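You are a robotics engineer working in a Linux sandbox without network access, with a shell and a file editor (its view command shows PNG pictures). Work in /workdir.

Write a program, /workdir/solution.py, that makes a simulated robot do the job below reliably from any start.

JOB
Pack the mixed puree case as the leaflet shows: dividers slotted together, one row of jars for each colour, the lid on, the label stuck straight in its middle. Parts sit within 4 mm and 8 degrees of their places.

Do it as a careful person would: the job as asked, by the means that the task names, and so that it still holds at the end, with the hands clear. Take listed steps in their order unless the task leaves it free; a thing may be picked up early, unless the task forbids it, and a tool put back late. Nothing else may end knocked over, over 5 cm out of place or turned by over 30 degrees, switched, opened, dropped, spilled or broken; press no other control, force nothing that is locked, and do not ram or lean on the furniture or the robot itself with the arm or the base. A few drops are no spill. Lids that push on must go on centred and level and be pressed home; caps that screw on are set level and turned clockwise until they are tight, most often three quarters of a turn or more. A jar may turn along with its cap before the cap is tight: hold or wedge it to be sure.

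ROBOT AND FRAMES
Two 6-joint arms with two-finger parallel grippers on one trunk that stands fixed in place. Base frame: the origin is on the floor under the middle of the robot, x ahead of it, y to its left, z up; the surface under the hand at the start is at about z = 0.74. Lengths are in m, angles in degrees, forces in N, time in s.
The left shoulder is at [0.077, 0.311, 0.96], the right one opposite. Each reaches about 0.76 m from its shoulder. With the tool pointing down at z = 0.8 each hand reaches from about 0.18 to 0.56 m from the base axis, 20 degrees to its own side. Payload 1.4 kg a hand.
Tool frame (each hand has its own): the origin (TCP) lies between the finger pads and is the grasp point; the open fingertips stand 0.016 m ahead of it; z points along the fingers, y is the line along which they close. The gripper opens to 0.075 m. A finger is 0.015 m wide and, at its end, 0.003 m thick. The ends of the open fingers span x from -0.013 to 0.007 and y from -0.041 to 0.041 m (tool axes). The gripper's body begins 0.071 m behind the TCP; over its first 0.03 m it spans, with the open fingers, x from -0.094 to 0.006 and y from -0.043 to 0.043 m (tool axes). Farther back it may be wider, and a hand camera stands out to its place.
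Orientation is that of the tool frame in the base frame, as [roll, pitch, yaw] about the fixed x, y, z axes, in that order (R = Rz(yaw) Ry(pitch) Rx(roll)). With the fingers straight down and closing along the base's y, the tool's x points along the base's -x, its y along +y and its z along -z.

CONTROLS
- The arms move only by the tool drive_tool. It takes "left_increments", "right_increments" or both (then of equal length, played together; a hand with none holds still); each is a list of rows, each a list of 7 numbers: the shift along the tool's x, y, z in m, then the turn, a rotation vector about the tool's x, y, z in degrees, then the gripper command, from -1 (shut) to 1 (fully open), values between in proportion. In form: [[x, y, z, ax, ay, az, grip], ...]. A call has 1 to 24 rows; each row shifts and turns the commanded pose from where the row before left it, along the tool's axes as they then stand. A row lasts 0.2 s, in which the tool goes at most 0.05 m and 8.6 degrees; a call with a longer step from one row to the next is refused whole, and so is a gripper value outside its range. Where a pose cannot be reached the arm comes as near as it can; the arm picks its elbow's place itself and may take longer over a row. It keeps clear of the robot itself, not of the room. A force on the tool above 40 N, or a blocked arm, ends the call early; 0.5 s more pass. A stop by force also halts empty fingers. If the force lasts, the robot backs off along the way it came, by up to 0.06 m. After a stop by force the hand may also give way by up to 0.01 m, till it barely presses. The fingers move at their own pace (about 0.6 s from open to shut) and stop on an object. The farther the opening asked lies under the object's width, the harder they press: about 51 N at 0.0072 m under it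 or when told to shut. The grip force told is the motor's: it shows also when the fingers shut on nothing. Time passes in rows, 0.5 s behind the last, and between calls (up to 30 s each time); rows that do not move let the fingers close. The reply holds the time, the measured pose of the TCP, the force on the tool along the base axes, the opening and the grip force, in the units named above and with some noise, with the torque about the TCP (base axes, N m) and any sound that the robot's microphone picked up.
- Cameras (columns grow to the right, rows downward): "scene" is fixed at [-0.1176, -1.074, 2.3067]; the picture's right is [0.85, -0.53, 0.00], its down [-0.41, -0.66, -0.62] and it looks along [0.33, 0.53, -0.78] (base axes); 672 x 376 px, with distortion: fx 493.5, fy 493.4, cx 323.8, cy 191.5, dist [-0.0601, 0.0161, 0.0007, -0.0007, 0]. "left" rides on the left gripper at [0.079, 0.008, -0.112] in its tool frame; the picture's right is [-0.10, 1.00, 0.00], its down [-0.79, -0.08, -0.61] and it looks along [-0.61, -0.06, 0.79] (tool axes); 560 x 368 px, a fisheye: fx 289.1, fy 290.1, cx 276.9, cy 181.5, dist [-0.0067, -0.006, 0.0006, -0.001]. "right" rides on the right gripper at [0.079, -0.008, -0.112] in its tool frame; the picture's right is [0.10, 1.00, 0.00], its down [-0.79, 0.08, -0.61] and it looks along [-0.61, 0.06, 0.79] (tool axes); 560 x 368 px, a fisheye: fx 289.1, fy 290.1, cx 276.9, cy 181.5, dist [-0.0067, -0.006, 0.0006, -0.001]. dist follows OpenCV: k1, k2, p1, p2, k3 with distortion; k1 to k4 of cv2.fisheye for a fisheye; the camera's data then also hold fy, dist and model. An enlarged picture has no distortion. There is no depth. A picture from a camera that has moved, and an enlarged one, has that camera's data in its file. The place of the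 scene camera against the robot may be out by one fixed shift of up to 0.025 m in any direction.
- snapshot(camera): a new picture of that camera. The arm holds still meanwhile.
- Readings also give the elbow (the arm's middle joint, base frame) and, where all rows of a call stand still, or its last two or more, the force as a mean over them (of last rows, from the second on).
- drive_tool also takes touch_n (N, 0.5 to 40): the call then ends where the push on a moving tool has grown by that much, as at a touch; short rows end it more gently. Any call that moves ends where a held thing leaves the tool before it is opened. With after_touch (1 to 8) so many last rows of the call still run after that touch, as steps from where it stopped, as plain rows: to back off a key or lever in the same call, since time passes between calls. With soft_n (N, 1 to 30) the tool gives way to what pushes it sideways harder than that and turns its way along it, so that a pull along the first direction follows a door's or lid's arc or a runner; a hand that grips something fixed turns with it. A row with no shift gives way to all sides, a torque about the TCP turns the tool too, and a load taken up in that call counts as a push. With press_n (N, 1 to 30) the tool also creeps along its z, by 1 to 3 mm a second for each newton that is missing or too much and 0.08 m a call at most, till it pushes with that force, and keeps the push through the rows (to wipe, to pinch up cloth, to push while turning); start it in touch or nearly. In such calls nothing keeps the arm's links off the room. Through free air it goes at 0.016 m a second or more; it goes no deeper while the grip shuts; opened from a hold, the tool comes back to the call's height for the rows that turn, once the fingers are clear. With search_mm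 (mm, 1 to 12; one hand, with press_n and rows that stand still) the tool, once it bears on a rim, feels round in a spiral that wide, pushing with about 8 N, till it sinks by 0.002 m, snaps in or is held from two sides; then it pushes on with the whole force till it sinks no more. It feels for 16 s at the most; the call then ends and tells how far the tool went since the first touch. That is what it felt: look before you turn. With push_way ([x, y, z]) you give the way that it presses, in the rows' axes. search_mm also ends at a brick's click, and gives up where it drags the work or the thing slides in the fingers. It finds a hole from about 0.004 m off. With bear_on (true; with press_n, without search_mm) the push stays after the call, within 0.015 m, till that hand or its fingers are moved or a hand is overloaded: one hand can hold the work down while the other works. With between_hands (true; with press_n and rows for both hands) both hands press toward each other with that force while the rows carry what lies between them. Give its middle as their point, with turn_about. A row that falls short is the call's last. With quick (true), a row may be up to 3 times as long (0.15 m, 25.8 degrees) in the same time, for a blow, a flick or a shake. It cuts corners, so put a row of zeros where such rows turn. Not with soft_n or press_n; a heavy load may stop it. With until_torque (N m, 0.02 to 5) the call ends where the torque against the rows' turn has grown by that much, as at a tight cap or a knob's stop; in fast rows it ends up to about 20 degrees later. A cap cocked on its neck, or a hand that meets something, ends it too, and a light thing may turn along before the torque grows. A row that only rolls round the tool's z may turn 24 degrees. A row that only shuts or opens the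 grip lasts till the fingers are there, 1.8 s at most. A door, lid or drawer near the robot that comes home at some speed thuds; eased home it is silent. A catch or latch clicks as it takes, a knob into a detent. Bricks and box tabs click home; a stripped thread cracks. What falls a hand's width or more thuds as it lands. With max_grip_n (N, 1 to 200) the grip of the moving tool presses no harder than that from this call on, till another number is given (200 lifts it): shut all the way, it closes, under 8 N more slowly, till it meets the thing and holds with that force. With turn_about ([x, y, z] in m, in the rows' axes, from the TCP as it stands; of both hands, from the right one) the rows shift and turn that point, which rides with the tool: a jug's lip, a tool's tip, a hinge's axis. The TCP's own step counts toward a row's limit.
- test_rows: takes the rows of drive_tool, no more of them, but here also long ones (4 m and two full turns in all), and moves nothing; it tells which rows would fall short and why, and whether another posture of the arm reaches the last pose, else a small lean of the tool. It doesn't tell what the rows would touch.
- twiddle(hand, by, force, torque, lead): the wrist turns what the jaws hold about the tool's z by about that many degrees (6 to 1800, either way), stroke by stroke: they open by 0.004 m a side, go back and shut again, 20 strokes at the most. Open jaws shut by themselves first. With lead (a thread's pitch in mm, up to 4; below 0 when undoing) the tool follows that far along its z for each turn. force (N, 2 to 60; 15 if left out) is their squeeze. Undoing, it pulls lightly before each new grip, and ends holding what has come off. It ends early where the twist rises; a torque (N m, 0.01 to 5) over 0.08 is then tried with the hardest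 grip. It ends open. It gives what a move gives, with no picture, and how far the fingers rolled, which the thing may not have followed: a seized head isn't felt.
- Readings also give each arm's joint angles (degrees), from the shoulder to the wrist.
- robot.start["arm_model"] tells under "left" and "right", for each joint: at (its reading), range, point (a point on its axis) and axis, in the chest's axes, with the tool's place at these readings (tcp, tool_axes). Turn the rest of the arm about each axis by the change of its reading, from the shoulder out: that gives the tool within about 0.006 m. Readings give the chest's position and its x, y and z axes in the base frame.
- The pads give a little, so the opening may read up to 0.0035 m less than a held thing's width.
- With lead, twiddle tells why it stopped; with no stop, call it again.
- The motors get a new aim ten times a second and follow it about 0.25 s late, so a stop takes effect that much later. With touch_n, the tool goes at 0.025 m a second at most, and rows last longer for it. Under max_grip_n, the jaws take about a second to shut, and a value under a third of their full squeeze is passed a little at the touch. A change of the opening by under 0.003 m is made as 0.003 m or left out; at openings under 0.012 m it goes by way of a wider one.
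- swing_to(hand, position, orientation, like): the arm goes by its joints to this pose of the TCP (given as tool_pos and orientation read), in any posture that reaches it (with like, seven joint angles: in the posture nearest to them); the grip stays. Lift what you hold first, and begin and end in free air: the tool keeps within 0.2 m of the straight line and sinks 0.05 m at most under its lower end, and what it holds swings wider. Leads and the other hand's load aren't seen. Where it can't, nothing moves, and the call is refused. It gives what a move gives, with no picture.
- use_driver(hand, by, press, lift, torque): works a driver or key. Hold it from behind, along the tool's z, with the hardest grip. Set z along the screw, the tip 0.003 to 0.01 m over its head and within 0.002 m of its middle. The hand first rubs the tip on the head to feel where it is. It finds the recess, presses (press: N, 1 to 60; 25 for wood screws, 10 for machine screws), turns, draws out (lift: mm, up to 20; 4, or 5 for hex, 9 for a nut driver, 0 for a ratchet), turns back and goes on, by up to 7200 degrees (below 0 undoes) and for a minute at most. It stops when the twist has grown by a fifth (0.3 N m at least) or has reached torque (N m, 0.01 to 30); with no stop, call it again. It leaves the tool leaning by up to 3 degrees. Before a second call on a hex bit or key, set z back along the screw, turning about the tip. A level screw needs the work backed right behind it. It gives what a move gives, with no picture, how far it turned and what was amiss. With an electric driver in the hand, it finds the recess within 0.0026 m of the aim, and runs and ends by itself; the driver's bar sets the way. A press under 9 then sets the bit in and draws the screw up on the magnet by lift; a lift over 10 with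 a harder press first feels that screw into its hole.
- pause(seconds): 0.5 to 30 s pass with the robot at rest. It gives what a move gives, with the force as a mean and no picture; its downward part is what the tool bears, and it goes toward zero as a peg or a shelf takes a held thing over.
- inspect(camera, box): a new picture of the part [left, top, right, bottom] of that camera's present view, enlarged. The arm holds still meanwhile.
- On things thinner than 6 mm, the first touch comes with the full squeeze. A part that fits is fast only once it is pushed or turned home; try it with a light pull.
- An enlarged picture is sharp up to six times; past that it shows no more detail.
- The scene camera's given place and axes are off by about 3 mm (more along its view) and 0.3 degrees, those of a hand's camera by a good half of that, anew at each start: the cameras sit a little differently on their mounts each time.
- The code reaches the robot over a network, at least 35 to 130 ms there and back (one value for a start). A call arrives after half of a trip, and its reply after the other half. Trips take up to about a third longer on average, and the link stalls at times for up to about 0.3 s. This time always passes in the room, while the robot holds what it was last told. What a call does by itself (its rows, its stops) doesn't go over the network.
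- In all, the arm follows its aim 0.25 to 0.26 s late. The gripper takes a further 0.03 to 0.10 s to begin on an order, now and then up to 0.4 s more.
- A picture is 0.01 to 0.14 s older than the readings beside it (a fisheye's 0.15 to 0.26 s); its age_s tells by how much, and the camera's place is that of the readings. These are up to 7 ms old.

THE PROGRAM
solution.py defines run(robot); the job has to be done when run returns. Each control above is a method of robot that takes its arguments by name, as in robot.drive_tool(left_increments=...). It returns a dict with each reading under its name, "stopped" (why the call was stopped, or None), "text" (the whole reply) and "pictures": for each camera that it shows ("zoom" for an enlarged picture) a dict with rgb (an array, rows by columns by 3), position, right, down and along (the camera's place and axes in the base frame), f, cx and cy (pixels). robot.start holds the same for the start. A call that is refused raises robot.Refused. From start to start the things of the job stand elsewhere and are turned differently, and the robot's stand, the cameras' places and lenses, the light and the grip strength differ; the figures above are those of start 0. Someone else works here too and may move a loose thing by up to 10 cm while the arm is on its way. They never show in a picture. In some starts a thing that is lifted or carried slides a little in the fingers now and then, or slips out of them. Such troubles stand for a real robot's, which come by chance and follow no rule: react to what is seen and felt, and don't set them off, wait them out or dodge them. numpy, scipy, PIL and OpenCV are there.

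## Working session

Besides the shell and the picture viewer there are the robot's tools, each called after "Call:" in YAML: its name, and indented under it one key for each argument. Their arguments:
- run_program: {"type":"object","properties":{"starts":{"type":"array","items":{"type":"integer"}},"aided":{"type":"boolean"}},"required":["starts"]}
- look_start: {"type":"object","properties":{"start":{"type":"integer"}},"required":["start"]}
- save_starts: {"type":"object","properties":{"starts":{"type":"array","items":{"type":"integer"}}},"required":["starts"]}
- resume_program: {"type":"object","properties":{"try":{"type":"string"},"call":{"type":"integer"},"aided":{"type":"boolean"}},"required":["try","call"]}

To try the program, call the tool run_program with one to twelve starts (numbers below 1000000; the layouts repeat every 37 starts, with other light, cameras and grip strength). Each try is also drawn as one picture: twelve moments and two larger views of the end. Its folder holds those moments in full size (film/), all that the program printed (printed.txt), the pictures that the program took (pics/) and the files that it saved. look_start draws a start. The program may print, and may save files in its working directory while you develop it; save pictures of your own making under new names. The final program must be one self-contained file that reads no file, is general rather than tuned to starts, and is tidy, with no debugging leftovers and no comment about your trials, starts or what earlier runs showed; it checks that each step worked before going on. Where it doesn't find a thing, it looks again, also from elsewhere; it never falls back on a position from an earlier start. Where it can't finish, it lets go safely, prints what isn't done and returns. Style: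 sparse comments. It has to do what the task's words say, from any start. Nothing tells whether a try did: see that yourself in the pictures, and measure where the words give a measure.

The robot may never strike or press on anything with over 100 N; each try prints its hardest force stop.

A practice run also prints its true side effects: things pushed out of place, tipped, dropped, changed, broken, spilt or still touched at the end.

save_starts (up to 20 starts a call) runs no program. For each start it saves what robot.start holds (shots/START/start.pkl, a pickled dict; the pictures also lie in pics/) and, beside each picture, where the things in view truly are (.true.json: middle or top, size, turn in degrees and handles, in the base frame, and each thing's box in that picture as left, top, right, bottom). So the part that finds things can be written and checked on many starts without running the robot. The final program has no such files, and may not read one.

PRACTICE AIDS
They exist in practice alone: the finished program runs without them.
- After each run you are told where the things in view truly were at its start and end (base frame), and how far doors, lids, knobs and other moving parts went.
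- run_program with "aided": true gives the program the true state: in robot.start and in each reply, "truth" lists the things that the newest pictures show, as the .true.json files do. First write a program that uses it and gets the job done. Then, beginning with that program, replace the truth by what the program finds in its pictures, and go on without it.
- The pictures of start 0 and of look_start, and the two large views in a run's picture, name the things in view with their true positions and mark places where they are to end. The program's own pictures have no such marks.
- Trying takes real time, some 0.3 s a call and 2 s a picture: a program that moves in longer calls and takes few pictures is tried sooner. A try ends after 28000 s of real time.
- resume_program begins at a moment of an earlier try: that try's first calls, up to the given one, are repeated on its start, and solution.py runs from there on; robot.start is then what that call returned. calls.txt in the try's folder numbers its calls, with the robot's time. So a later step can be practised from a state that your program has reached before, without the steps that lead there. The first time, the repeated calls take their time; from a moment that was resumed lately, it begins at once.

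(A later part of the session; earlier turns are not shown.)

```bash
cd /workdir; cat src/bench.py
```

```text
D = np.radians
HALF_TURN = pose(R=rz(np.pi))
ROUGH = np.diag([.007, .007, .01, .04, .04, .05]) ** 2
TRUNK = block(-.3, .05, -.1, .1, 0, 1.6), block(-.3, .164, -.46, .46, 0, .86)
VIEWS = sorted((abs(dl) / 20 + abs(dt) / 40 + abs(dd) / .06 + (22 - off) / 12, dl, dt, dd, off) for dl in range(-25, 50, 5)
               for dt in range(-120, 121, 15) for dd in (0, -.04, .04, .08, .14, .2) for off in (22, 12))
WIDE = [(.28, .45, 1., 8, 8), (.44, .32, .99, 5, 10), (.28, .14, 1., -12, 8)]
MORE = [(.42, .46, .98, -45, 15), (.42, .12, .98, 35, 15), (.54, .3, .98, -15, 22),
        (.36, .3, 1., 50, 12), (.36, .3, 1., -50, 12)]


def yaw_of(T):
    return np.arctan2(T[1, 0], T[0, 0])


def radial(hand, P):
    return np.arctan2(P[1] - .3 * SIDE[hand], P[0] - .06)


def reach(P, hands=SIDE):
    """How far a point is from the nearest of some shoulders."""
    return min(np.hypot(P[0] - .06, P[1] - .3 * SIDE[hand]) for hand in hands)


def raised(T, by):
    return shifted(T, [0, 0, by])


def pivoted(in_hand, turn):
    """A held thing's pose after a turn between the pads."""
    return PAD @ pose(R=ry(turn * np.sign(in_hand[1, 1]))) @ inv(PAD) @ in_hand


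def joint_path(hand, stops):
    path = []
    for p, q in zip(stops, stops[1:]):
        far = np.linalg.norm(fk(hand, q)[:3, 3] - fk(hand, p)[:3, 3])
        n = int(max(abs(q - p).max() / .09, far / .03)) + 2
        s = np.arange(1, n + 1) / n
        path += [p + (q - p) * k for k in .5 * s + .5 * s * s * (3 - 2 * s)]


class Bench:
    """Knows where things are, and moves the arms among them."""

    def __init__(self, robot):
        self.robot = robot
        self.arms = {hand: Arm(robot, hand) for hand in SIDE}
        self.left, self.right = self.arms['left'], self.arms['right']
        self.left.partner, self.right.partner = self.right, self.left
        self.cal = Calibration(self.arms)
        self.strips = [Strip(i) for i in range(5)]
        self.case, self.rack, self.lid, self.label = Case(), Rack(self.strips), Lid(), Label()
        self.jars, self.standing, self.packed, self.strays, self.margin = [], [], {}, {}, .06
        self.surveyed = self.arranged = self.lid_on = self.closed = self.stuck = False
        self.troubles, self.tried = 0, []

    def where(self, thing):
        if thing in self.packed:
            return self.where(self.case) @ self.packed[thing]
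        if thing in self.strays:
            return self.strays[thing]
        if thing is self.case and self.closed:
            return raised(self.where(self.lid), TABLE - self.lid.z)
        if thing in self.rack.strips:
            return self.where(self.rack) @ thing.in_rack
        return self.cal.place(thing.name)

    def stand(self, thing, T, spread=.008):
        self.cal.put(thing.name, pose([*T[:2, 3], thing.z], T[:3, :3]), spread, height=thing.lift)
        if thing not in self.standing:
            self.standing.append(thing)

    def room(self, arm, skip=(), alone=False, coming=()):
        """What is in a hand's way; with the other arm, also at its coming poses, unless alone."""
        things = self.standing + list(self.packed) + (self.rack.strips if self.rack in self.standing else [])
        things = [(t, self.where(t)) for t in things if t not in skip]
        blocks = [(T, s) for t, T in things if not isinstance(t, Jar) for s in t.solids]
        if 'label' in self.cal.slots:
            blocks.append((self.cal.place('label'), DISPENSER))
        blocks += [(pose(), solid) for solid in TRUNK] + [(T, t.hull) for t, T in self.strays.items() if t not in skip]
        other = arm.partner
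        postures = [] if alone else [other.link()] + [other.solve(T)[0] for T in coming]
        balls = [ball for q in postures for ball in (*thinned(self.balls(other, q)), *arm_balls(other.hand, q))]
        return Room(blocks, [T[:3, 3] for t, T in things if isinstance(t, Jar)], balls)

    def balls(self, arm, q):
        own = hand_balls(arm.hand, round(arm.opening * 1000))
        if arm.held:
            own = np.r_[own, carry(arm.in_hand, outline_balls(arm.held.solids))]
        return carry(true_tool(arm.hand, q, arm.err), own)

    def gap(self, arm, room, q):
        balls = self.balls(arm, q)
        return min(room.gap(np.r_[balls, arm_balls(arm.hand, q)]), shoulder_gap(arm.hand, balls))

    def leeway(self, arm, room, T, opening):
        balls = carry(T, hand_balls(arm.hand, round(opening * 1000)))
        return min(room.gap(balls), shoulder_gap(arm.hand, balls))

    def fits(self, arm, room, T, opening, margin):
        return self.leeway(arm, room, T, opening) > margin

    def allows(self, arm, room, T, opening, margin):
        if not (self.reaches(arm, T) and self.fits(arm, room, T, opening, margin)):
            return False
        return room.gap(arm_balls(arm.hand, arm.solve(T)[0])) > margin

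    def reaches(self, arm, T, rise=0., margin=None):
        margin = margin or self.margin
        return arm.solve(T)[1] > margin and (not rise or arm.solve(raised(T, rise))[1] > margin)

    def tight(self):
        """A copy that plans up to the joints' limits."""
        trial = copy(self)
        trial.margin = .005
        return trial

    def choose(self, plans):
        """The cheapest plan without its cost; after repeated trouble, one of the next."""
        return sorted(plans, key=lambda plan: plan[0])[min(self.troubles // 2 * 2, len(plans) - 1)][1:]

    def take(self, arm, thing):
        T = inv(arm.tool()) @ self.where(thing)
        if isinstance(thing, Jar):
            T[1, 3] -= apply(T, [0, 0, .062])[1]
        arm.held, arm.in_hand, arm.first = thing, T, (self.picture(arm), T)

    def measure_held(self, shot):
        arm = shot.arm
        T = arm.held.held(arm.first[0], shot, arm.first[1])
        if T is not None:
            arm.in_hand = T
        return T is not None

    def line_up(self, arm):
        """Measure the held thing and the case in one picture; else the other hand looks for the case."""
        shot, other = self.picture(arm), arm.partner
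        self.measure_held(shot)
        spread = self.cal.P.copy()
        self.cal.loosen('case')
        if not self.check(shot, self.case, .6):
            self.cal.P = spread
            seen = self.check(self.look(other, self.where(self.case)[:3, 3] + [0, 0, .06], .3, 0, 40), self.case, .45)
            self.park(other)
            if not seen:
                raise Trouble('the case is not where it was')
        return shot

    def feel_down(self, arm, goal, heights, point, offsets, step=.004):
        """Lower goal(height, offset) from the first height past the second to the third; gives the offset that went in."""
        start, past, end = heights
        for k, offset in enumerate(offsets):
            arm.line(goal(start, offset), .004)
            arm.settle(goal(start, offset), .001, point, 3 * (k > 0))
            learnt = arm.bias.copy(), arm.friction.copy()
            now = arm.sink(lambda height: goal(height, offset), start, end, point, step)
            if now < past:
                return offset
            arm.bias, arm.friction = learnt
            LOG('note', 'caught', arm.held.name, now, np.multiply(offset, 1e3))
            start = now + .007
            arm.line(goal(start, offset), .003)
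        raise Caught(f'the {arm.held.name} is caught on its way')

    def let_go(self, arm, opening):
        arm.held = None
        arm.fingers(opening, rows=3)

    def put_back(self, arm):
        """Set the held thing down by the way it came."""
        free, *way = arm.came
        self.travel(arm, way[-1])
        arm.through(way[::-1], .005)
        self.let_go(arm, arm.opening + .016)
        arm.line(free, .006)

    def touches(self, arms, points, depth):
        """The ways in which a hand reaches some points with its fingertips, the steepest first."""
        for turn, tilt, arm in product((0, 30, -30, 60, -60, 90, -90), (16, 24, 32, 40, 48, 56), arms):
            R = aim(radial(arm.hand, np.mean(points, 0)) + D(turn), D(tilt))
            poses = [pose(P, R) @ inv(TOE) for P in points]
            if all(self.reaches(arm, raised(T, -depth), depth + .04) for T in poses):
                yield arm, poses

    def press(self, points, depth, drag=(0, 0, 0)):
        """Press on some points with shut fingers."""
        arm, poses = next(self.touches((self.right, self.left), points, depth), (None, None))
        if arm is None:
            raise Trouble('no hand reaches the place to press on')
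        self.park(arm.partner)
        arm.fingers(0, 20)
        self.travel(arm, raised(poses[0], .03))
        for T in poses:
            arm.line(raised(T, .008), .008)
            arm.through([raised(T, -depth), shifted(raised(T, -depth), drag)], .003, 3)
            LOG('press', arm.miss(T, TOE[:3, 3])[0] * 1e3)
            arm.line(raised(arm.tool(), .01), .004)
        arm.line(raised(arm.tool(), .03), .008)
        arm.fingers(.075)

    def poise(self, arm, points, depth, room):
        """Hold shut fingers just over the first of some points that they get to; gives the pose that bears down there."""
        ways = [T for P in points for _, (T,) in self.touches([arm], [P], depth)]
        T = next((T for margin in (.012, .002) for T in ways if self.allows(arm, room, T, 0, margin)), None)
        LOG('note', 'pin', T)
        if T is None:
            return arm.tool()
        arm.fingers(0, 20)
        self.travel(arm, raised(T, .03))
        arm.line(raised(T, .008), .008)
        arm.settle(raised(T, .006), .0015, TOE[:3, 3], 3)
        return raised(T, -depth)

    def travel(self, arm, T):
        """Go to a pose by the joints, round whatever is in the way."""
        if not arm.synced:
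            arm.sync()
        (b, space), a, A = arm.solve(T), arm.link(), arm.tool()
        if space < -.05:
            raise Trouble('a pose is out of reach')
        room = self.room(arm)
        need = min(.02, self.gap(arm, room, a) - .002, self.gap(arm, room, b) - .002)
        yaw = (a[0] + b[0]) / 2
        hub = pose([.06 + .34 * np.cos(yaw), .3 * SIDE[arm.hand] + .34 * np.sin(yaw), .98], aim(yaw, .4))
        straight = [pose(A[:3, 3] + s * (T - A)[:3, 3], between(A, T, s)[:3, :3]) for s in np.arange(1, 7) / 7]

        def routes():
            for rise, middle in product((0, .04, .08, .12), ([], [hub], straight)):
                vias = [raised(P, rise) for P in [A][:rise > 0] + middle + [T][:rise > 0]]
                yield joint_path(arm.hand, [a] + [q for q, space in map(arm.solve, vias) if space > 0] + [b])
            rng = np.random.default_rng(0)
            for _ in range(150):
                bow = np.sin(np.linspace(0, np.pi, len(best) + 1))[1:, None] ** rng.uniform(.6, 1.5) * rng.normal(0, .12, 6)
                yield np.clip(best + bow, np.minimum(LO + .05, best), np.maximum(np.minimum(HI - .05, FOLDED), best))
        best, widest = None, -1
        for path in routes():
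            gap = min(self.gap(arm, room, q) for q in path)
            if gap > widest:
                best, widest = path, gap
            if widest >= need:
                break
        if widest < min(need, .004) - .002:
            raise Trouble('there is no free way for the arm')
        arm.follow(best, still=2)

    def post(self, arm, x, y, z, heading, tilt):
        side = SIDE[arm.hand]
        return pose([x, y * side, z], aim(D(heading) * side, D(tilt)))

    def park(self, arm):
        T = arm.came[-1] if arm.held in (self.lid, self.label) else self.post(arm, *WIDE[0])
        if np.linalg.norm(arm.tool()[:3, 3] - T[:3, 3]) > .03:
            self.travel(arm, T)

    def withdraw(self, arm):
        """Lift a hand straight up until it is clear of everything."""
        for _ in range(6):
            T = raised(arm.tool(), .025)
            if self.gap(arm, self.room(arm, alone=True), arm.link()) > .02 or not self.reaches(arm, T):
                return
            room = self.room(arm)
            if ball_gap(thinned(self.balls(arm, arm.solve(T)[0])), room.balls) < .02:
                return
            arm.line(T, .008)

    def picture(self, arm):
        return Shot(self.robot.snapshot(camera=arm.hand)['pictures'][arm.hand], arm)

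    def viewpoints(self, arm, P, dist, turn, lean, coming=()):
        """Free poses that show a point from about that distance, side and slant, the best first, with their costs."""
        room = self.room(arm, coming=coming)
        for cost, dl, dt, dd, off in VIEWS:
            heading, slant = radial(arm.hand, P) + D(turn + dt), D(lean + dl)
            R = aim(heading, slant - D(off))
            eye = P - (dist + dd) * aim(heading, slant)[:, 2]
            T = pose(eye - R @ arm.mount[:3, 3], R)
            high = slant < D(63) and min(T[2, 3], eye[2] - .01) > .855
            if high and self.allows(arm, room, T, .075, .022) and room.shows(eye, P):
                yield cost, T

    def viewpoint(self, *view):
        for _, T in self.viewpoints(*view):
            return T
        raise Trouble('there is nowhere to look from')

    def look(self, arm, P, dist=.24, turn=0, lean=30):
        self.travel(arm, self.viewpoint(arm, np.asarray(P), dist, turn, lean))
        return self.picture(arm)

    def check(self, shot, thing, share=None, cover=None):
        """Whether the picture shows a standing thing where it should be; refines all that is known."""
        T, cov = self.cal.expect(shot, thing.name)
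        fit = fit_thing(shot, thing, T, 2 * cov, self.room(shot.arm, [thing], True) if isinstance(thing, Jar) else cover)
        ok = bool(fit) and fit['share'] > (share or thing.least) and fit['odd'] < thing.odd
        LOG('check', shot.hand, thing.name, fit)
        if ok:
            self.cal.learn(shot, thing.name, fit)
        return ok

    def spot(self, thing, shots):
        """Find a thing anew in some pictures; at first only round where it has stood."""
        known = thing.name in self.cal.slots
        near = self.where(thing)[:2, 3] if known and self.troubles < 2 else None
        found = [(v, T, shot) for shot in shots for v, T in search(shot, thing.level, thing.pattern, D(thing.yaws), near)]
        fits = []
        for value, T, shot in sorted(found, key=lambda f: -f[0])[:7]:
            T = pose([*T[:2, 3], thing.z], T[:3, :3])
            if known and T[:3, 0] @ self.where(thing)[:3, 0] < 0:
                T = T @ HALF_TURN
            fit = fit_thing(shot, thing, inv(shot.camera()) @ T, ROUGH) if value > thing.likely else None
            LOG('spot', shot.hand, thing.name, fit, value, T)
            if fit and fit['share'] > thing.share:
                fits.append((fit['share'] + value / 2, T, shot, fit))
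        if fits:
            _, T, shot, fit = max(fits, key=lambda f: f[0])
            self.stand(thing, T, .03)
            if np.linalg.norm(fit['T'][:3, 3]) < thing.near:
                self.cal.learn(shot, thing.name, fit)
        return bool(fits)

    def seek(self, arm, thing, shots):
        """Find a thing in the given pictures, else from other places."""
        if self.spot(thing, shots):
            return
        for view in WIDE + MORE:
            self.travel(arm, self.post(arm, *view))
            if self.spot(thing, [self.picture(arm)]):
                return
        raise Trouble(f'the {thing.name} is not to be seen')

    def confirm(self, arm, thing, shot, cover=None):
        if not self.check(shot, thing, None, cover):
            self.cal.loosen(thing.name, .007, .05, 2 * thing.lift)
            if not self.check(shot, thing, thing.share, cover):
                self.seek(arm, thing, [shot])

    def last_look(self, arm, thing, share):
        """The pose of a thing, as seen by the hand that is about to grasp it."""
        shot = self.picture(arm)
        if not self.check(shot, thing, share):
            self.cal.loosen(thing.name, .004, .02, 2 * thing.lift)
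            if not self.check(shot, thing, max(share, .55)):
                raise Trouble(f'the {thing.name} is not where it was')
        return self.where(thing)

    def tour(self, arm, views):
        shots = []
        for view in views:
            self.travel(arm, self.post(arm, *view))
            shots.append(self.picture(arm))
        return shots

    def circle(self, arm, thing, views):
        shots = []
        for turn, lean, dist in views:
            shots.append(self.look(arm, [*self.where(thing)[:2, 3], thing.level], dist, turn, lean))
            self.confirm(arm, thing, shots[-1])
        return shots

    def cover(self, arm):
        """The held thing, as something that may hide others."""
        return Room([(arm.tool() @ arm.in_hand, solid) for solid in arm.held.solids], [], [])

    def outlook(self, eye, T, thing, coming):
        """How well a hand at T would see a thing, and what the other hand holds in its coming poses; 0 to 1."""
        arm, camera, own = eye.partner, T @ eye.mount, carry(T, hand_balls(eye.hand, 75))

        def share(thing, W, balls):
            seat = apply(inv(W), camera[:3, 3])
            return in_view(camera, apply(W, thing.edges(seat)[::2, :3]), balls).mean() * min(1, thing.facing(seat) / .45)
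        other = hand_balls(arm.hand, round(arm.opening * 1000))
        held = min(share(arm.held, P @ arm.in_hand, np.r_[own, carry(P, other), arm_balls(arm.hand, arm.solve(P)[0])])
                   for P in coming)
        return held * min(1, share(thing, self.where(thing), own) / .6)

    def stand_by(self, eye, thing, point, view, coming):
        """Confirm a thing's place from where the other hand's coming work at a point of it can be watched, if it can."""
        eye.fingers(.075)
        self.cal.loosen(thing.name)
        dist, turn, lean = view
        for _ in range(3):
            W, poses, best = self.where(thing), coming(), (-9, None)
            for cost, T in self.viewpoints(eye, apply(W, point), dist, turn + (0, 45, -45)[self.troubles % 3], lean, poses):
                if 1 - cost / 15 < best[0]:
                    break
                best = max(best, (self.outlook(eye, T, thing, poses) - cost / 15, T), key=lambda way: way[0])
            if best[1] is None:
                return False
            LOG('outlook', self.outlook(eye, best[1], thing, poses), best[0])
            self.travel(eye, best[1])
            self.confirm(eye, thing, self.picture(eye), self.cover(eye.partner))
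            if max(np.linalg.norm(difference(A, B)[:3]) for A, B in ((W, self.where(thing)), (best[1], eye.tool()))) < .012:
                break
        return True

    def watch(self, arm, shot, model, spread, turns=(0,)):
        """Measure how a hand holds its thing, in a picture from the other hand; whether that worked."""
        guesses = [pivoted(arm.in_hand, turn) for turn in turns]
        fits = [fit_thing(shot, model, inv(shot.camera()) @ arm.tool() @ T, seen_from(T, spread)) for T in guesses]
        fit = max(filter(None, fits), key=lambda fit: fit['count'] - fit['odd'] / 2, default=None)
        LOG('watch', arm.held.name, fit)
        if fit and fit['share'] > .5:
            arm.in_hand = inv(arm.tool()) @ shot.camera() @ fit['T']
            return True
        return False

    def count_jars(self, shots):
        """List the jars that stand on the table."""
        self.standing = [t for t in self.standing if not isinstance(t, Jar)]
        for colour in Jar.HUES:
            free = [jar for jar in self.jars if jar.colour == colour and jar not in self.packed]
            for value, p in find_jars(shots, colour):
                covered = any((abs(apply(inv(self.where(t)), [*p, 0])[:2]) < [.125, .095]).all()
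                              for t in (self.lid, self.case) if t in self.standing)
                if free and value > .55 and not covered:
                    self.stand(free[0], pose([*p, TABLE]))
                    near = sorted(shots, key=lambda s: np.linalg.norm(s.camera()[:2, 3] - p))
                    if sum(self.check(shot, free[0], .62) for shot in near) > (value < .75):
                        free.pop(0)
                    else:
                        self.standing.remove(free[0])
        return all(jar in self.standing or jar in self.packed for jar in self.jars)

    def survey(self):
        left, right = self.left, self.right
        self.jars = [Jar(colour, i) for colour in Jar.HUES for i in range(4)]
        seen_left = self.tour(left, WIDE[::-1])
        wide = self.tour(right, WIDE)
        left.mount, right.mount = true_mount(seen_left), true_mount(wide)
        self.seek(right, self.case, wide)
        close = self.circle(right, self.case, [(0, 28, .26), (55, 28, .24), (-50, 28, .24), (0, 48, .22), (15, 20, .19)])
        for shot in wide:
            self.check(shot, self.case)
        self.seek(right, self.rack, wide)
        close += self.circle(right, self.rack, [(0, 30, .22)])
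        self.seek(right, self.lid, wide + close[-1:])
        self.park(right)
        seen_left += self.circle(left, self.case, [(0, 45, .28), (-40, 45, .28), (35, 35, .26)])
        for shot in seen_left[:3]:
            self.check(shot, self.case)
        seen_left += self.tour(left, MORE[:2])
        self.seek(left, self.label, seen_left)
        seen_left += self.circle(left, self.label, [(0, 35, .18)])
        shots = wide + close + seen_left
        if not self.count_jars(shots):
            shots += self.tour(left, MORE[2:])
            self.count_jars(shots)
        self.park(left)
        C = self.where(self.case)
        self.far_side = np.sign(C[0, 1] + .3 * C[1, 1])
        self.ground = np.array([self.where(t)[:2, 3] for t in self.standing])
        self.surveyed = True
```

```bash
cd /workdir; cat src/arm.py src/kin.py; cat tools/t_body4.py
```

```text
class Trouble(RuntimeError):
    pass


class Caught(Trouble):
    pass


def reading(reply, hand):
    return pose(reply[hand + '_tool_pos'], Rot.from_euler('xyz', reply[hand + '_orientation'], degrees=True).as_matrix())


def shortfall(reply):
    """Why a call did not get to its end; the joints' usual lag doesn't count."""
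    lags = re.findall(r'short by ([\d.]+) m and ([\d.]+) degrees', reply['text'])
    if 'would meet' in reply['text'] or any(float(way) > .015 or float(turn) > 8 for way, turn in lags):
        return 'a pose is out of reach'
    return reply['stopped']


def difference(A, B):
    """The nudge that takes pose A to pose B."""
    M = inv(A) @ B
    return np.r_[M[:3, 3], rotvec(M[:3, :3])]


def between(A, B, s):
    return nudge(A, s * difference(A, B))


def shifted(T, d):
    return pose(T[:3, 3] + d, T[:3, :3])


def mount_errors(hand, err):
    base = pose([.06, .3 * SIDE[hand], .96])
    return nudge(base, err[:6]) @ inv(base), nudge(pose(), err[12:])


def true_tool(hand, q, err):
    """The tool's pose with the errors of stand, joints and hand mount."""
    stand, flange = mount_errors(hand, err)
    return stand @ fk(hand, q + err[6:12]) @ flange


def torques(hand, q, load, own=1):
    """What the weights of a load and of the arm itself ask of each joint."""
    origins, axes, T = chain(hand, q)
    masses = ((origins[2], 1.1 * own, 2), (origins[3], .72 * own, 3), (origins[4], .62 * own, 4),
              (apply(T, [-.03, 0, -.09]), .7 * own, 6), (T[:3, 3], load, 6))
    return sum(9.81 * mass * np.cross(axes, P - origins)[:, 2] * (np.arange(6) < n) for P, mass, n in masses)


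class Arm:
    PLAY = np.radians([.15, .08, .02, .03, .11, .09])
    GIVE = np.radians([0, .06, .02, .35, .3, 0])
    DEAD = np.radians([.03, .05, .05, .08, .08, .15])
    STIFF = np.array([80., 80, 80, 35, 35, 35])

    def __init__(self, robot, hand):
        self.robot, self.hand = robot, hand
        self.friction = np.radians([.35, 1.1, .65, .62, .62, .6])
        self.bias = np.radians([0, 0, -.4, .2, 0, 0])
        self.correct(np.zeros(18))
        self.cmd = reading(robot.start, hand)
        self.mount = inv(self.cmd) @ View(robot.start['pictures'][hand]).told
        self.q = ik(hand, self.cmd)[0]
        self.play = np.zeros(6)
        self.way = np.zeros(6)
        self.opening = robot.start[hand + '_opening']
        self.grip, self.synced = 1., False
        self.held = self.in_hand = self.came = self.first = self.partner = None

    def correct(self, err):
        self.err, self.undo = err, [inv(T) for T in mount_errors(self.hand, err)]

    def load(self):
        return self.held.weight if self.held else 0

    def flex(self, q):
        return -self.GIVE * torques(self.hand, q, self.load())

    def link(self):
        return self.q + self.play + self.flex(self.q)

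    def tool(self):
        return true_tool(self.hand, self.link(), self.err)

    def solve(self, T):
        """Link angles that truly put the tool at T, and the room left to the limits."""
        return ik(self.hand, self.undo[0] @ T @ self.undo[1], self.err[6:12])

    def sag(self, q):
        return torques(self.hand, q, self.load(), 0) / self.STIFF

    def take(self, reply):
        q = ik(self.hand, reading(reply, self.hand))[0]
        self.q, self.play = q, np.clip(self.play - (q - self.q), -self.PLAY, self.PLAY)
        self.opening = reply[self.hand + '_opening']

    def send(self, poses, still=1, **options):
        rows, at = [], self.cmd
        for T in poses:
            d = difference(at, T)
            n = int(max(np.linalg.norm(d[:3]) / .049, np.linalg.norm(d[3:]) / .148)) + 1
            for k in range(n):
                step = difference(between(at, T, k / n), between(at, T, (k + 1) / n))
                rows.append([*map(float, step[:3]), *map(float, np.degrees(step[3:])), self.grip])
            at = T
        rows += [[0.] * 6 + [self.grip]] * still
        for k in range(0, len(rows), 24):
            reply = self.robot.drive_tool(**{self.hand + '_increments': rows[k:k + 24]}, **options)
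            why = shortfall(reply)
            self.synced &= 'out of reach' not in reply['text']
            LOG('text', [line for line in reply['text'].splitlines() if re.search('reach|sound|hear|stopped|thud|click', line)])
            loose = self.held and 'left the tool' in str(why)
            if loose:
                reply = self.robot.drive_tool(**{self.hand + '_increments': [[0.] * 6 + [self.grip]] * 8})
                why = f'the {self.held.name} came loose'
                LOG('note', 'loose', self.held.name, reply[self.hand + '_opening'])
            if self.held and (reply[self.hand + '_opening'] < .5 * self.held.width or loose and not self.held.width):
                LOG('note', 'lost', self.held.name, why)
                why, self.held = f'the {self.held.name} slipped out', None
            if why:
                self.take(reply)
                self.cmd, self.synced = reading(reply, self.hand), False
                self.way[:] = 0
                LOG('stopped', self.hand, why)
                raise Trouble(why)
        self.cmd = at
        self.partner.take(reply)
        return reply

    def sync(self):
        """Make the commanded pose known again; needs free air."""
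        T = fk(self.hand, self.q)
        angles = Rot.from_matrix(T[:3, :3]).as_euler('xyz', degrees=True)
        try:
            reply = self.robot.swing_to(hand=self.hand, position=T[:3, 3].tolist(), orientation=angles.tolist())
        except self.robot.Refused:
            return
        self.take(reply)
        self.cmd, self.synced = T, True
        self.way[:] = 0

    def relax(self):
        """Stop pushing against whatever holds the hand back."""
        self.take(self.send([fk(self.hand, self.q + self.bias + self.sag(self.q))]))
        self.way[:] = 0

    def follow(self, path, still=1):
        """Run through link angles, leading each joint by its friction and play."""
        q, play, way = self.q.copy(), self.play.copy(), self.way.copy()
        lead = ik(self.hand, self.cmd)[0] - q - self.sag(q)
        poses, turned = [], np.array([q, play])
        for link in path:
            link = link - self.flex(link)
            e = link - q - play
            go = abs(e) > self.DEAD
            sign = np.sign(e)
            care = np.where((sign != way) & (len(path) == 1), .75, 1)
            lead = np.where(go, self.bias + sign * self.friction * care, lead)
            if not poses and len(path) > 1 and (go & (sign != way)).any():
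                poses.append(fk(self.hand, q + lead + self.sag(q)))
            turned = np.where(go & (sign != way), [q, play], turned)
            play = np.where(go, -sign * self.PLAY, play)
            q = np.where(go, link - play, q)
            way = np.where(go, sign, way)
            poses.append(fk(self.hand, np.clip(q + lead + self.sag(q), LO + .005, HI - .005)))
        far = abs(q - self.q).max() > .08
        reply = self.send(poses, still)
        self.q, self.play = turned
        self.take(reply)
        self.way = way
        short = (q - self.q) * go * (care == 1)
        if abs(short).max() > .1:
            self.synced = False
        short = np.clip(short, -.012, .012) * .6 if far else np.clip(short, -.006, .006) * .3
        self.bias += short
        self.friction = np.clip(self.friction + .2 * short * way, .003, .028)

    def miss(self, T, point=(0, 0, 0)):
        """How far a point of the tool is from where pose T has it, and the turn between them."""
        now = self.tool()
        return apply(T, point) - apply(now, point), np.linalg.norm(difference(now, T)[3:])

    def settle(self, T, tol=.001, point=(0, 0, 0), tries=6):
        for _ in range(tries):
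            d, turn = self.miss(T, point)
            if np.linalg.norm(d * [1, 1, .5]) < tol and turn < 10 * tol:
                return True
            self.follow(self.links([T]))
        return False

    def sink(self, goal, start, end, point, step=.003):
        """Go down along goal(height) in small, corrected steps; gives the height where the hand stays."""
        height, idle, waits = start, 0, 0
        d = self.miss(goal(height), point)[0]
        while idle < 3 and height - d[2] > end + .001:
            last = height - d[2]
            waits = waits + 1 if np.hypot(*d[:2]) > .0015 and waits < 2 and d[2] > -.003 else 0
            height = max(min(height - step * (not waits), last), last - .006, end - .002)
            self.follow(self.links([goal(height)]))
            d = self.miss(goal(height), point)[0]
            idle = idle + 1 if height - d[2] > last - .001 and d[2] < -.002 else 0
            LOG('sink', '%.1f' % ((height - d[2]) * 1e3), d * 1e3)
        return height - d[2]

    def through(self, stops, pace=.02, still=1):
        """Go along straight lines, by about the pace in each row."""
        poses = []
        for A, B in zip([self.tool()] + stops, stops):
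            d = difference(A, B)
            n = int(max(np.linalg.norm(d[:3]) / pace, np.linalg.norm(d[3:]) / min(.1, 6 * pace))) + 1
            poses += [between(A, B, (k + 1) / n) for k in range(n)]
        self.follow(self.links(poses), still)

    def line(self, T, pace=.02, still=1):
        self.through([T], pace, still)

    def links(self, poses):
        solved = [self.solve(T) for T in poses]
        if min(room for _, room in solved) < -.1:
            raise Trouble('a pose is out of reach')
        return [q for q, _ in solved]

    def fingers(self, width, force=None, rows=2):
        self.grip = float(np.clip(2 * width / .075 - 1, -1, 1))
        self.take(self.send([], rows, **({'max_grip_n': force} if force else {})))
        return self.opening
import re
import time
from copy import copy
from functools import lru_cache
from itertools import islice, product
from math import acos, atan2, cos, hypot, sin

import cv2
import numpy as np
from scipy.optimize import linear_sum_assignment
from scipy.spatial import ConvexHull
from scipy.spatial.distance import cdist
from scipy.spatial.transform import Rotation as Rot

SIDE = {'left': 1, 'right': -1}
LO = np.radians([-148, -88, 2, -88, 2, -118])
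HI = np.radians([148, 118, 175, 88, 178, 118])
FOLDED = np.radians(155)
FLIP = np.diag([-1., 1, -1])


def rx(a):
    c, s = cos(a), sin(a)
    return np.array([[1, 0, 0], [0, c, -s], [0, s, c]])


def ry(a):
    c, s = cos(a), sin(a)
    return np.array([[c, 0, s], [0, 1, 0], [-s, 0, c]])


def rz(a):
    c, s = cos(a), sin(a)
    return np.array([[c, -s, 0], [s, c, 0], [0, 0, 1]])


def pose(p=(0, 0, 0), R=None):
    T = np.eye(4)
    T[:3, 3] = p
    if R is not None:
        T[:3, :3] = R
    return T


def inv(T):
    return pose(-T[:3, :3].T @ T[:3, 3], T[:3, :3].T)


def apply(T, P):
    return np.asarray(P, float) @ T[:3, :3].T + T[:3, 3]


def rotvec(R):
    return Rot.from_matrix(R).as_rotvec()


def rotmat(v):
    return cv2.Rodrigues(np.asarray(v, float))[0]


def aim(heading, tilt=0.):
    """Tool axes with level jaws, the fingers leaning from straight down toward the heading."""
    return rz(heading) @ ry(-tilt) @ FLIP


def pinch(heading, dip, roll):
    """Tool axes with one finger above the other, pointing along the heading and down by the dip."""
    return aim(heading, np.pi / 2 - dip) @ rz(roll)


def chain(hand, q):
    """Joint origins, joint axes and the tool's pose."""
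    R0 = rz(q[0])
    base = np.array([.06, .3 * SIDE[hand], .96])
    shoulder = base + R0 @ [.02, 0, 0]
    elbow = shoulder + R0 @ ry(q[1]) @ [0, 0, .264]
    wrist = elbow + R0 @ ry(q[1] + q[2] - np.pi / 2) @ [.245, 0, .06]
    R4 = R0 @ ry(q[1] + q[2] + q[3] - np.pi)
    cross = wrist + R4 @ [0, 0, -.074]
    R5 = R4 @ rx(q[4] - np.pi / 2)
    R = R5 @ rz(q[5]) @ FLIP
    origins = np.array([base, shoulder, elbow, wrist, cross, cross])
    axes = np.array([R0[:, 2], R0[:, 1], R0[:, 1], R0[:, 1], R4[:, 0], R5[:, 2]])
    return origins, axes, pose(cross + R @ [.044, 0, .1663], R)


def fk(hand, q):
    return chain(hand, q)[2]


def ik(hand, T, offset=0.):
    """Joint angles with the elbow up, and the room left to the nearest limit (below 0: out of reach)."""
    (xx, yx, zx, px), (xy, yy, zy, py), (xz, _, zz, pz), _ = T.tolist()
    x = px - .044 * xx - .1663 * zx - .06
    y = py - .044 * xy - .1663 * zy - .3 * SIDE[hand]
    z = pz - .044 * xz - .1663 * zz - .96
    yaw = atan2(y, x)
    c, s = cos(yaw), sin(yaw)
    pitch = atan2(-c * zx - s * zy, -zz)
    swing = acos(max(-1, min(1, s * zx - c * zy)))
    roll = atan2(s * xx - c * xy, c * yy - s * yx)
    r, h = hypot(x, y) - .02 + .074 * sin(pitch), z + .074 * cos(pitch)
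    a, b, d = .264, hypot(.245, .06), hypot(r, h)
    bend = acos(max(-1, min(1, (d * d - a * a - b * b) / (2 * a * b))))
    q1 = atan2(r, h) - atan2(b * sin(bend), a + b * cos(bend))
    q2 = bend + atan2(.06, .245)
    q = np.array([yaw, q1, q2, pitch + np.pi - q1 - q2, swing, roll]) - offset
    return q, min(*(q - LO).tolist(), *(HI - q).tolist(), FOLDED - q[2], (bend - .35) / 2 + 10 * min(a + b - d, 0))
from t_label import *
import glob,re
TR=block(-.3, .05, -.1, .1, 0, 1.6), block(-.3, .164, -.46, .46, 0, .86)
room=Room([(pose(),s) for s in TR],[],[])
S=pickle.load(open('/workdir/runs/079_start128/state_934.pkl','rb'))
q=S['arms']['right']['q'];print(np.degrees(q).round(1))
B=arm_balls('right',q);print(np.c_[B,[room.gap(b[None]) for b in B]].round(3));print(chain('right',q)[0].round(3),fk('right',q)[:3,3])
# closest approach in all logged moves
rows=[]
for d in sorted(glob.glob('/workdir/runs/0[67]*_start*')):
    try:M=pickle.load(open(d+'/log.pkl','rb'))['moves']
    except Exception: continue
    best={}
    for m in M:
        if m['n']<2: continue
        B=arm_balls(m['hand'],m['q'])
        if B[:,0].min()>.2 or abs(B[:,1]).min()>.5: continue
        g=[room.gap(b[None]) for b in B if b[0]<.26]
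        i=np.argmin(g);b=[b for b in B if b[0]<.26][i]
        if g[i]<.035 and g[i]<best.get(m['hand'],(9,))[0]: best[m['hand']]=(g[i],b,m['k'])
    for h,(g,b,k) in best.items(): rows.append((round(g,3),d.split('/')[-1],h,k,b.round(3)))
for r in sorted(rows,key=lambda r:r[0])[:25]:print(*r)
```

```bash
cd /workdir/tools; cat t_label.py | head -30; grep -n "would meet\|note" ../runs/079_start128/log.txt | cut -c1-260 | tail -40; grep -l "meet the robot" ../runs/0[567]*/log.txt
```

```text
from dev import *
g=load('kin','view','track','shot','arm','world','find','models','room');globals().update(g)
class logged:
    def __init__(s,path): s.L=pickle.load(open(path if '/' in path else f'/workdir/runs/{path}/log.pkl','rb'))['log']
    def __len__(s): return len(s.L)
    def __getitem__(s,k):
        if isinstance(k,slice): return (s[i] for i in range(*k.indices(len(s.L))))
        e=s.L[k];a=FakeArm(e['hand'],e['mount']);a.opening=e['opening'];a.q=e['link'].copy();a.err=e['err'][:18]
        if len(e['err'])>18: a.q+=e['err'][18:]*(a.q-[0,.4,1.4,1.,1.57,0])
        t=Shot(e['pic'],a);t.e=e;return t
def top(s,c,z,half=.08,res=.0004):
    x,y=np.meshgrid(np.arange(half,-half,-res),np.arange(half,-half,-res),indexing='ij')
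    P=np.stack([x+c[0],y+c[1],0*x+z],-1);v,seen=s.at(s.raw.astype(np.float32),P);return v*(.3+.7*seen[...,None])
if __name__=='__main__':
    ims=[]
    import re
    for st in (3,0,13):
        S=logged(f'/workdir/runs/015_start{st}/log.pkl')
        c=[float(v) for v in re.search(r'label \S+ \((\S+) (\S+)',open(f'/workdir/runs/015_start{st}/log.txt').read()).groups()]
        print(st,len(S),c)
        ims+=[top(s,c,.815,.08,.0006) for s in S[-4:]]
    grid(ims,4)
188:#25/62 note slide left (0.4467 -0.1294 0.7400|[ 0.  0. 88.]) (0.3218 -0.0998 0.7400|[ 0.  0. 64.]) (0.0111 0.0860 0.0736|[180.  40.  -0.])
260:#46/172 note caught long strip 2 0.06313 0
272:#47/188 note pin (0.2779 0.0263 0.8302|[180.   48.   97.9])
273:#47/194 note trouble one end of the long strip 2 is caught
827:#152/913 note strain 1.135
828:#152/913 note lid plan (0.5827 -0.3328 0.7694|[  0.    0.  -92.9]) [ 30. -90.  12.  12.]
835:#155/934 text ["right hand out of reach, approached as far as the arm can: row 6 (row 6: the arm would meet the robot's body; short by 0.007 m and 0.0 degrees)"]
837:#155/934 note trouble a pose is out of reach
842:#158/949 note slide left (0.3108 -0.0977 0.7400|[ 0.   0.  60.3]) (0.3260 -0.0978 0.7400|[ 0.   0.  60.3]) (-0.0516 0.0860 0.0771|[180.  16.  -0.])
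843:#158/951 text ['left hand out of reach, approached as far as the arm can: row 5 (row 5: the arm would meet the other arm; short by 0.005 m and 3.0 degrees)']
845:#158/951 note trouble a pose is out of reach
850:#161/961 note slide left (0.3108 -0.0978 0.7400|[ 0.   0.  60.2]) (0.3258 -0.0979 0.7400|[ 0.   0.  60.3]) (0.0024 0.0860 0.0779|[180.   5.  -0.])
858:#162/980 text ['left hand out of reach, approached as far as the arm can: row 8 (row 8: the arm would meet the other arm; short by 0.008 m and 0.0 degrees)']
860:#162/980 note trouble a pose is out of reach
864:#164/989 note trouble the lid does not reach the case
866:#164/991 text ['left hand out of reach, approached as far as the arm can: row 19 (row 19: the arm would meet the other arm; short by 0.005 m and 1.0 degrees)']
868:#164/991 note trouble a pose is out of reach
870:#164/995 text ['left hand out of reach, approached as far as the arm can: row 19 (row 19: the arm would meet the other arm; short by 0.006 m and 1.0 degrees)']
872:#164/995 note trouble a pose is out of reach
877:#167/1005 note slide left (0.3287 -0.0994 0.7400|[ 0.  0. 58.]) (0.3436 -0.1289 0.7400|[ 0.   0.  58.2]) (-0.0024 0.0860 0.0779|[180.   5. 180.])
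884:#168/1017 text ['left hand out of reach, approached as far as the arm can: row 4 (row 4: the arm would meet the other arm; short by 0.004 m and 1.0 degrees)']
886:#168/1019 note trouble a pose is out of reach
887:#168/1020 text ['left hand out of reach, approached as far as the arm can: row 1 (row 1: the arm would meet the other arm; short by 0.016 m and 3.0 degrees)']
889:#168/1020 note trouble a pose is out of reach
890:#168/1022 text ['right hand out of reach, approached as far as the arm can: row 6 (row 6: the arm would meet the other arm; short by 0.005 m and 0.0 degrees)']
892:#168/1022 note trouble a pose is out of reach
893:#168/1023 text ['left hand out of reach, approached as far as the arm can: row 1 (row 1: the arm would meet the other arm; short by 0.012 m and 1.0 degrees)']
895:#168/1023 note trouble a pose is out of reach
896:#168/1024 text ['left hand out of reach, approached as far as the arm can: row 1 (row 1: the arm would meet the other arm; short by 0.012 m and 1.0 degrees)']
898:#168/1024 note trouble a pose is out of reach
899:#168/1027 text ['right hand out of reach, approached as far as the arm can: row 6 (row 6: the arm would meet the other arm; short by 0.004 m and 0.0 degrees)']
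901:#168/1027 note trouble a pose is out of reach
902:#168/1028 text ['left hand out of reach, approached as far as the arm can: row 1 (row 1: the arm would meet the other arm; short by 0.011 m and 1.0 degrees)']
904:#168/1028 note trouble a pose is out of reach
905:#168/1029 text ['left hand out of reach, approached as far as the arm can: row 1 (row 1: the arm would meet the other arm; short by 0.012 m and 1.0 degrees)']
907:#168/1029 note trouble a pose is out of reach
908:#168/1032 text ['right hand out of reach, approached as far as the arm can: row 4 (row 4: the arm would meet the other arm; short by 0.003 m and 0.0 degrees)']
910:#168/1032 note trouble a pose is out of reach
911:#168/1033 text ['left hand out of reach, approached as far as the arm can: row 1 (row 1: the arm would meet the other arm; short by 0.012 m and 1.0 degrees)']
913:#168/1033 note trouble a pose is out of reach
../runs/058_start49/log.txt
../runs/059_start54/log.txt
../runs/064_start91/log.txt
../runs/079_start128/log.txt
```

```bash
cd /workdir/tools; for r in 058_start49 059_start54 064_start91; do echo $r; grep -n -B3 -A2 "meet the robot" ../runs/$r/log.txt | cut -c1-220 | head -24; done; grep -c "meet the other" ../runs/0[67]*/log.txt | grep -v ":0"; cat ../src/dbg.py
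```

```text
058_start49
674-#104/601 direct green jar 1 left 32 (0.928 -0.138 0) (1.05 -0.803 0) [28.5 -0. ]
675-#105/605 check left green jar 1 n65/89 odd0.4 d[-0.9 -0.1  0.2] [-0. -0. -0.]
676-#106/607 check left green jar 1 n63/82 odd0.6 d[ 0.7 -0.4  0.4] [ 0.  -0.  -0.1]
677:#106/608 text ["left hand out of reach, approached as far as the arm can: row 5 (row 5: the arm would meet the robot's body; short by 0.005 m and 0.0 degrees)"]
678-#106/608 stopped left a pose is out of reach
679-#106/608 note trouble a pose is out of reach
--
776-#120/646 direct green jar 1 left 32 (0.928 -0.137 0) (1.05 -0.801 0) [28.5 -0. ]
777-#121/649 check left green jar 1 n64/89 odd0.4 d[-0.7 -0.2  0.3] [ 0. -0. -0.]
778-#122/651 check left green jar 1 n65/85 odd0.5 d[ 0.5 -0.   0.4] [ 0. -0. -0.]
779:#122/652 text ["left hand out of reach, approached as far as the arm can: row 5 (row 5: the arm would meet the robot's body; short by 0.007 m and 1.0 degrees)"]
780-#122/652 stopped left a pose is out of reach
781-#122/652 note trouble a pose is out of reach
--
879-#136/690 direct green jar 1 left 32 (0.928 -0.137 0) (1.05 -0.802 0) [28.5 -0. ]
880-#137/693 check left green jar 1 n65/88 odd0.2 d[-0.6  0.1  0.1] [ 0. -0.  0.]
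881-#138/695 check left green jar 1 n65/83 odd0.6 d[ 0.4 -0.6  0.5] [ 0.  -0.  -0.1]
882:#138/696 text ["left hand out of reach, approached as far as the arm can: row 5 (row 5: the arm would meet the robot's body; short by 0.008 m and 0.0 degrees)"]
883-#138/696 stopped left a pose is out of reach
884-#138/696 note trouble a pose is out of reach
--
996-#158/746 direct green jar 1 left 32 (0.928 -0.138 0) (1.05 -0.802 0) [28.5 -0. ]
997-#159/749 check left green jar 1 n63/86 odd0.4 d[-1.2 -0.1 -0.2] [-0.  0.  0.]
998-#160/751 check left green jar 1 n63/83 odd0.7 d[ 1.3 -0.1  0.4] [ 0.  -0.  -0.1]
059_start54
825-#149/965 sight n116/116 odd0.3 d[-0.3  0.1 -0.1] [ 0.  0. -0.] n37/37 odd0.9 d[0.7 2.  0.9] [-1.4 -0.   1.4] (-0.0002 0.0400 -0.0002|[-6.9  0.1  1.4])
826-#149/965 lay 11 [ 1.1 -1.1  0. ] [-0.1  0.3 -0.7]
827-#149/965 note pin (0.3691 -0.0819 0.8342|[-180.    16.  -114.9])
828:#149/972 text ["left hand out of reach, approached as far as the arm can: row 9 (row 9: the arm would meet the robot's body; short by 0.003 m and 0.0 degrees)"]
829-#149/972 stopped left a pose is out of reach
830-#149/972 note trouble a pose is out of reach
064_start91
863-#160/984 lay 29.08 [0. 0. 0.] [ 0.5 -0.1  0.7]
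864-#161/987 sight n130/130 odd0.4 n32/37 odd0.7 (-0.0003 0.0406 -0.0004|[-10.5   0.1   0.8])
865-#161/987 lay 19.99 [ 0.3 -1.   0. ] [ 0.1 -0.4  0.6]
866:#161/989 text ["left hand out of reach, approached as far as the arm can: row 1 (row 1: the arm would meet the robot's body; short by 0.003 m and 1.0 degrees)"]
867-#161/989 stopped left a pose is out of reach
868-#161/989 note trouble a pose is out of reach
--
886-#169/1034 lay 11 [0.4 0.7 0. ] [ 1.   0.5 -0.8]
887-#169/1034 note pin (0.3509 -0.0829 0.8347|[-180.    16.  -143.3])
888-#169/1039 pinned [-1.4 -0.8  0.4]
889:#169/1040 text ["left hand out of reach, approached as far as the arm can: row 3 (row 3: the arm would meet the robot's body; short by 0.003 m and 1.0 degrees)"]
890-#169/1040 stopped left a pose is out of reach
891-#169/1040 note trouble a pose is out of reach
--
920-#180/1093 lay 11 [0.5 0.8 0. ] [-0.3 -0.6 -0.1]
921-#180/1093 note pin (0.3508 -0.0826 0.8348|[-180.    16.  -143.2])
922-#180/1098 pinned [-0.6 -1.1  0.4]
923:#180/1099 text ["left hand out of reach, approached as far as the arm can: row 4 (row 4: the arm would meet the robot's body; short by 0.006 m and 2.0 degrees)"]
924-#180/1099 stopped left a pose is out of reach
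925-#180/1099 note trouble a pose is out of reach
--
952-#190/1158 lay 21.23 [-0.2  0.4  0. ] [ 0.1 -0.3  0.5]
953-#191/1164 sight n126/126 odd0.3 n30/37 odd0.8 (0.0014 0.0407 -0.0003|[-6.1 -0.  -0.2])
954-#191/1164 lay 11 [0.1 0.3 0. ] [-1.  -1.1 -2.1]
../runs/061_start74/log.txt:1
../runs/066_start113/log.txt:2
../runs/079_start128/log.txt:14


import pickle, traceback, warnings
warnings.simplefilter("ignore")
np.set_printoptions(precision=1, suppress=True, linewidth=200)
SHOTS = []
CALLS = [0]
class Counted:
    def __init__(s, robot): s._r = robot; s.start = robot.start; s.Refused = robot.Refused
    def __getattr__(s, k):
        f = getattr(s._r, k)
        def g(**kw):
            r = f(**kw); CALLS[0] += 1
            return r
        return g
def LOG(*a):
    out = []
    if a[0] == 'text' and not a[1]: return
    if a[0] == 'job': globals()['JOB'] = a[1]; return
    if a[0] == 'state': save_state(a[1], 'state_%d.pkl' % CALLS[0]); a = ('state', len(a[1].undone()))
    for x in a:
        if isinstance(x, dict): out.append('n%d/%d odd%.1f' % (x['count'], round(x['count'] / max(x['share'], 1e-3)), x['odd']))
        elif isinstance(x, np.ndarray) and x.shape == (4, 4): out.append('(%.4f %.4f %.4f|%s)' % (*x[:3, 3], Rot.from_matrix(x[:3, :3]).as_euler('xyz', degrees=True)))
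        elif isinstance(x, tuple): out.append('(' + ' '.join('%.3g' % v for v in x) + ')')
        elif isinstance(x, (float, np.floating)): out.append('%.4g' % x)
        else: out.append(str(x))
    if a[0] == 'check' and a[3] is None or a[0] == 'way': return
    with open('log.txt', 'a') as f: f.write('#%d/%d ' % (len(SHOTS), CALLS[0]) + ' '.join(out) + '\n')
def _picture(self, arm):
    reply = self.robot.snapshot(camera=arm.hand)
    q0 = arm.q.copy()
    s = Shot(reply['pictures'][arm.hand], arm)
    SHOTS.append(dict(q0=q0, q=arm.q.copy(), tag='', truth=reply.get('truth'), tool=arm.tool(), in_hand=arm.in_hand, hand=arm.hand, pic=s.pic, opening=arm.opening, link=s.link, mount=arm.mount, err=arm.err.copy(),
                      held={h: (a.held.name, a.tool() @ a.in_hand) for h, a in self.arms.items() if a.held},
                      things={t.name: self.where(t) for t in self.standing + list(self.packed) + list(self.strays)}))
    return s
Bench.picture = _picture
MOVES = []
_follow = Arm.follow
def _f(self, path, *a, **k):
    q0, way = self.q.copy(), self.way.copy()
    _follow(self, path, *a, **k)
    MOVES.append(dict(hand=self.hand, k=len(SHOTS), n=len(path), q0=q0, way0=way, way=self.way.copy(), q=self.q.copy(), want=path[-1] - self.play, cmd=ik(self.hand, self.cmd)[0], w=self.held.weight if self.held else 0, bias=self.bias.copy(), fr=self.friction.copy()))
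Arm.follow = _f
_init = Shot.__init__
def _shot(self, pic, arm):
    _init(self, pic, arm); self.pic = pic
Shot.__init__ = _shot
def save_state(job, path):
    n = lambda t: t and t.name
    arms = {h: {k: (n(v) if k == 'held' else v) for k, v in vars(a).items() if k not in ('robot', 'first', 'partner')} for h, a in job.arms.items()}
    pickle.dump(dict(arms=arms, cal=(job.cal.slots, job.cal.x, job.cal.P), standing=[n(t) for t in job.standing], rack=[n(t) for t in job.rack.strips],
                     packed={n(t): T for t, T in job.packed.items()}, strays={n(t): T for t, T in job.strays.items()}, rest={k: v for k, v in vars(job).items() if isinstance(v, (np.ndarray, float, int))}), open(path, 'wb'))
def load_state(robot, path):
    S = pickle.load(open(path, 'rb'))
    def init(a, robot, hand): a.robot = robot; a.first = None; vars(a).update(S['arms'][hand]); a.correct(a.err)
    Arm.__init__ = init
    job = Job(robot); job.jars = [Jar(c, i) for c in Jar.HUES for i in range(4)]
    by = {t.name: t for t in job.jars + job.strips + [job.case, job.rack, job.lid, job.label]}; by[None] = None
    job.cal.slots, job.cal.x, job.cal.P = S['cal']; vars(job).update(S['rest'])
    if job.lid_on: job.lid.z = job.lid.level = .818
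    job.standing = [by[n] for n in S['standing']]; job.rack.strips = [by[n] for n in S['rack']]; job.packed = {by[n]: T for n, T in S['packed'].items()}
    job.strays = {by[n]: T for n, T in S.get('strays', {}).items()}
    for a in job.arms.values(): a.held = by[a.held]
    return job
_run = run
def run(robot):
    try: _run(Counted(robot))
    except Exception: LOG(traceback.format_exc()); print(traceback.format_exc().splitlines()[-1][:150])
    if 'JOB' in globals(): save_state(JOB, 'state.pkl')
    pickle.dump(dict(log=SHOTS, moves=MOVES, truth=robot.start.get('truth')), open('log.pkl', 'wb'))
```

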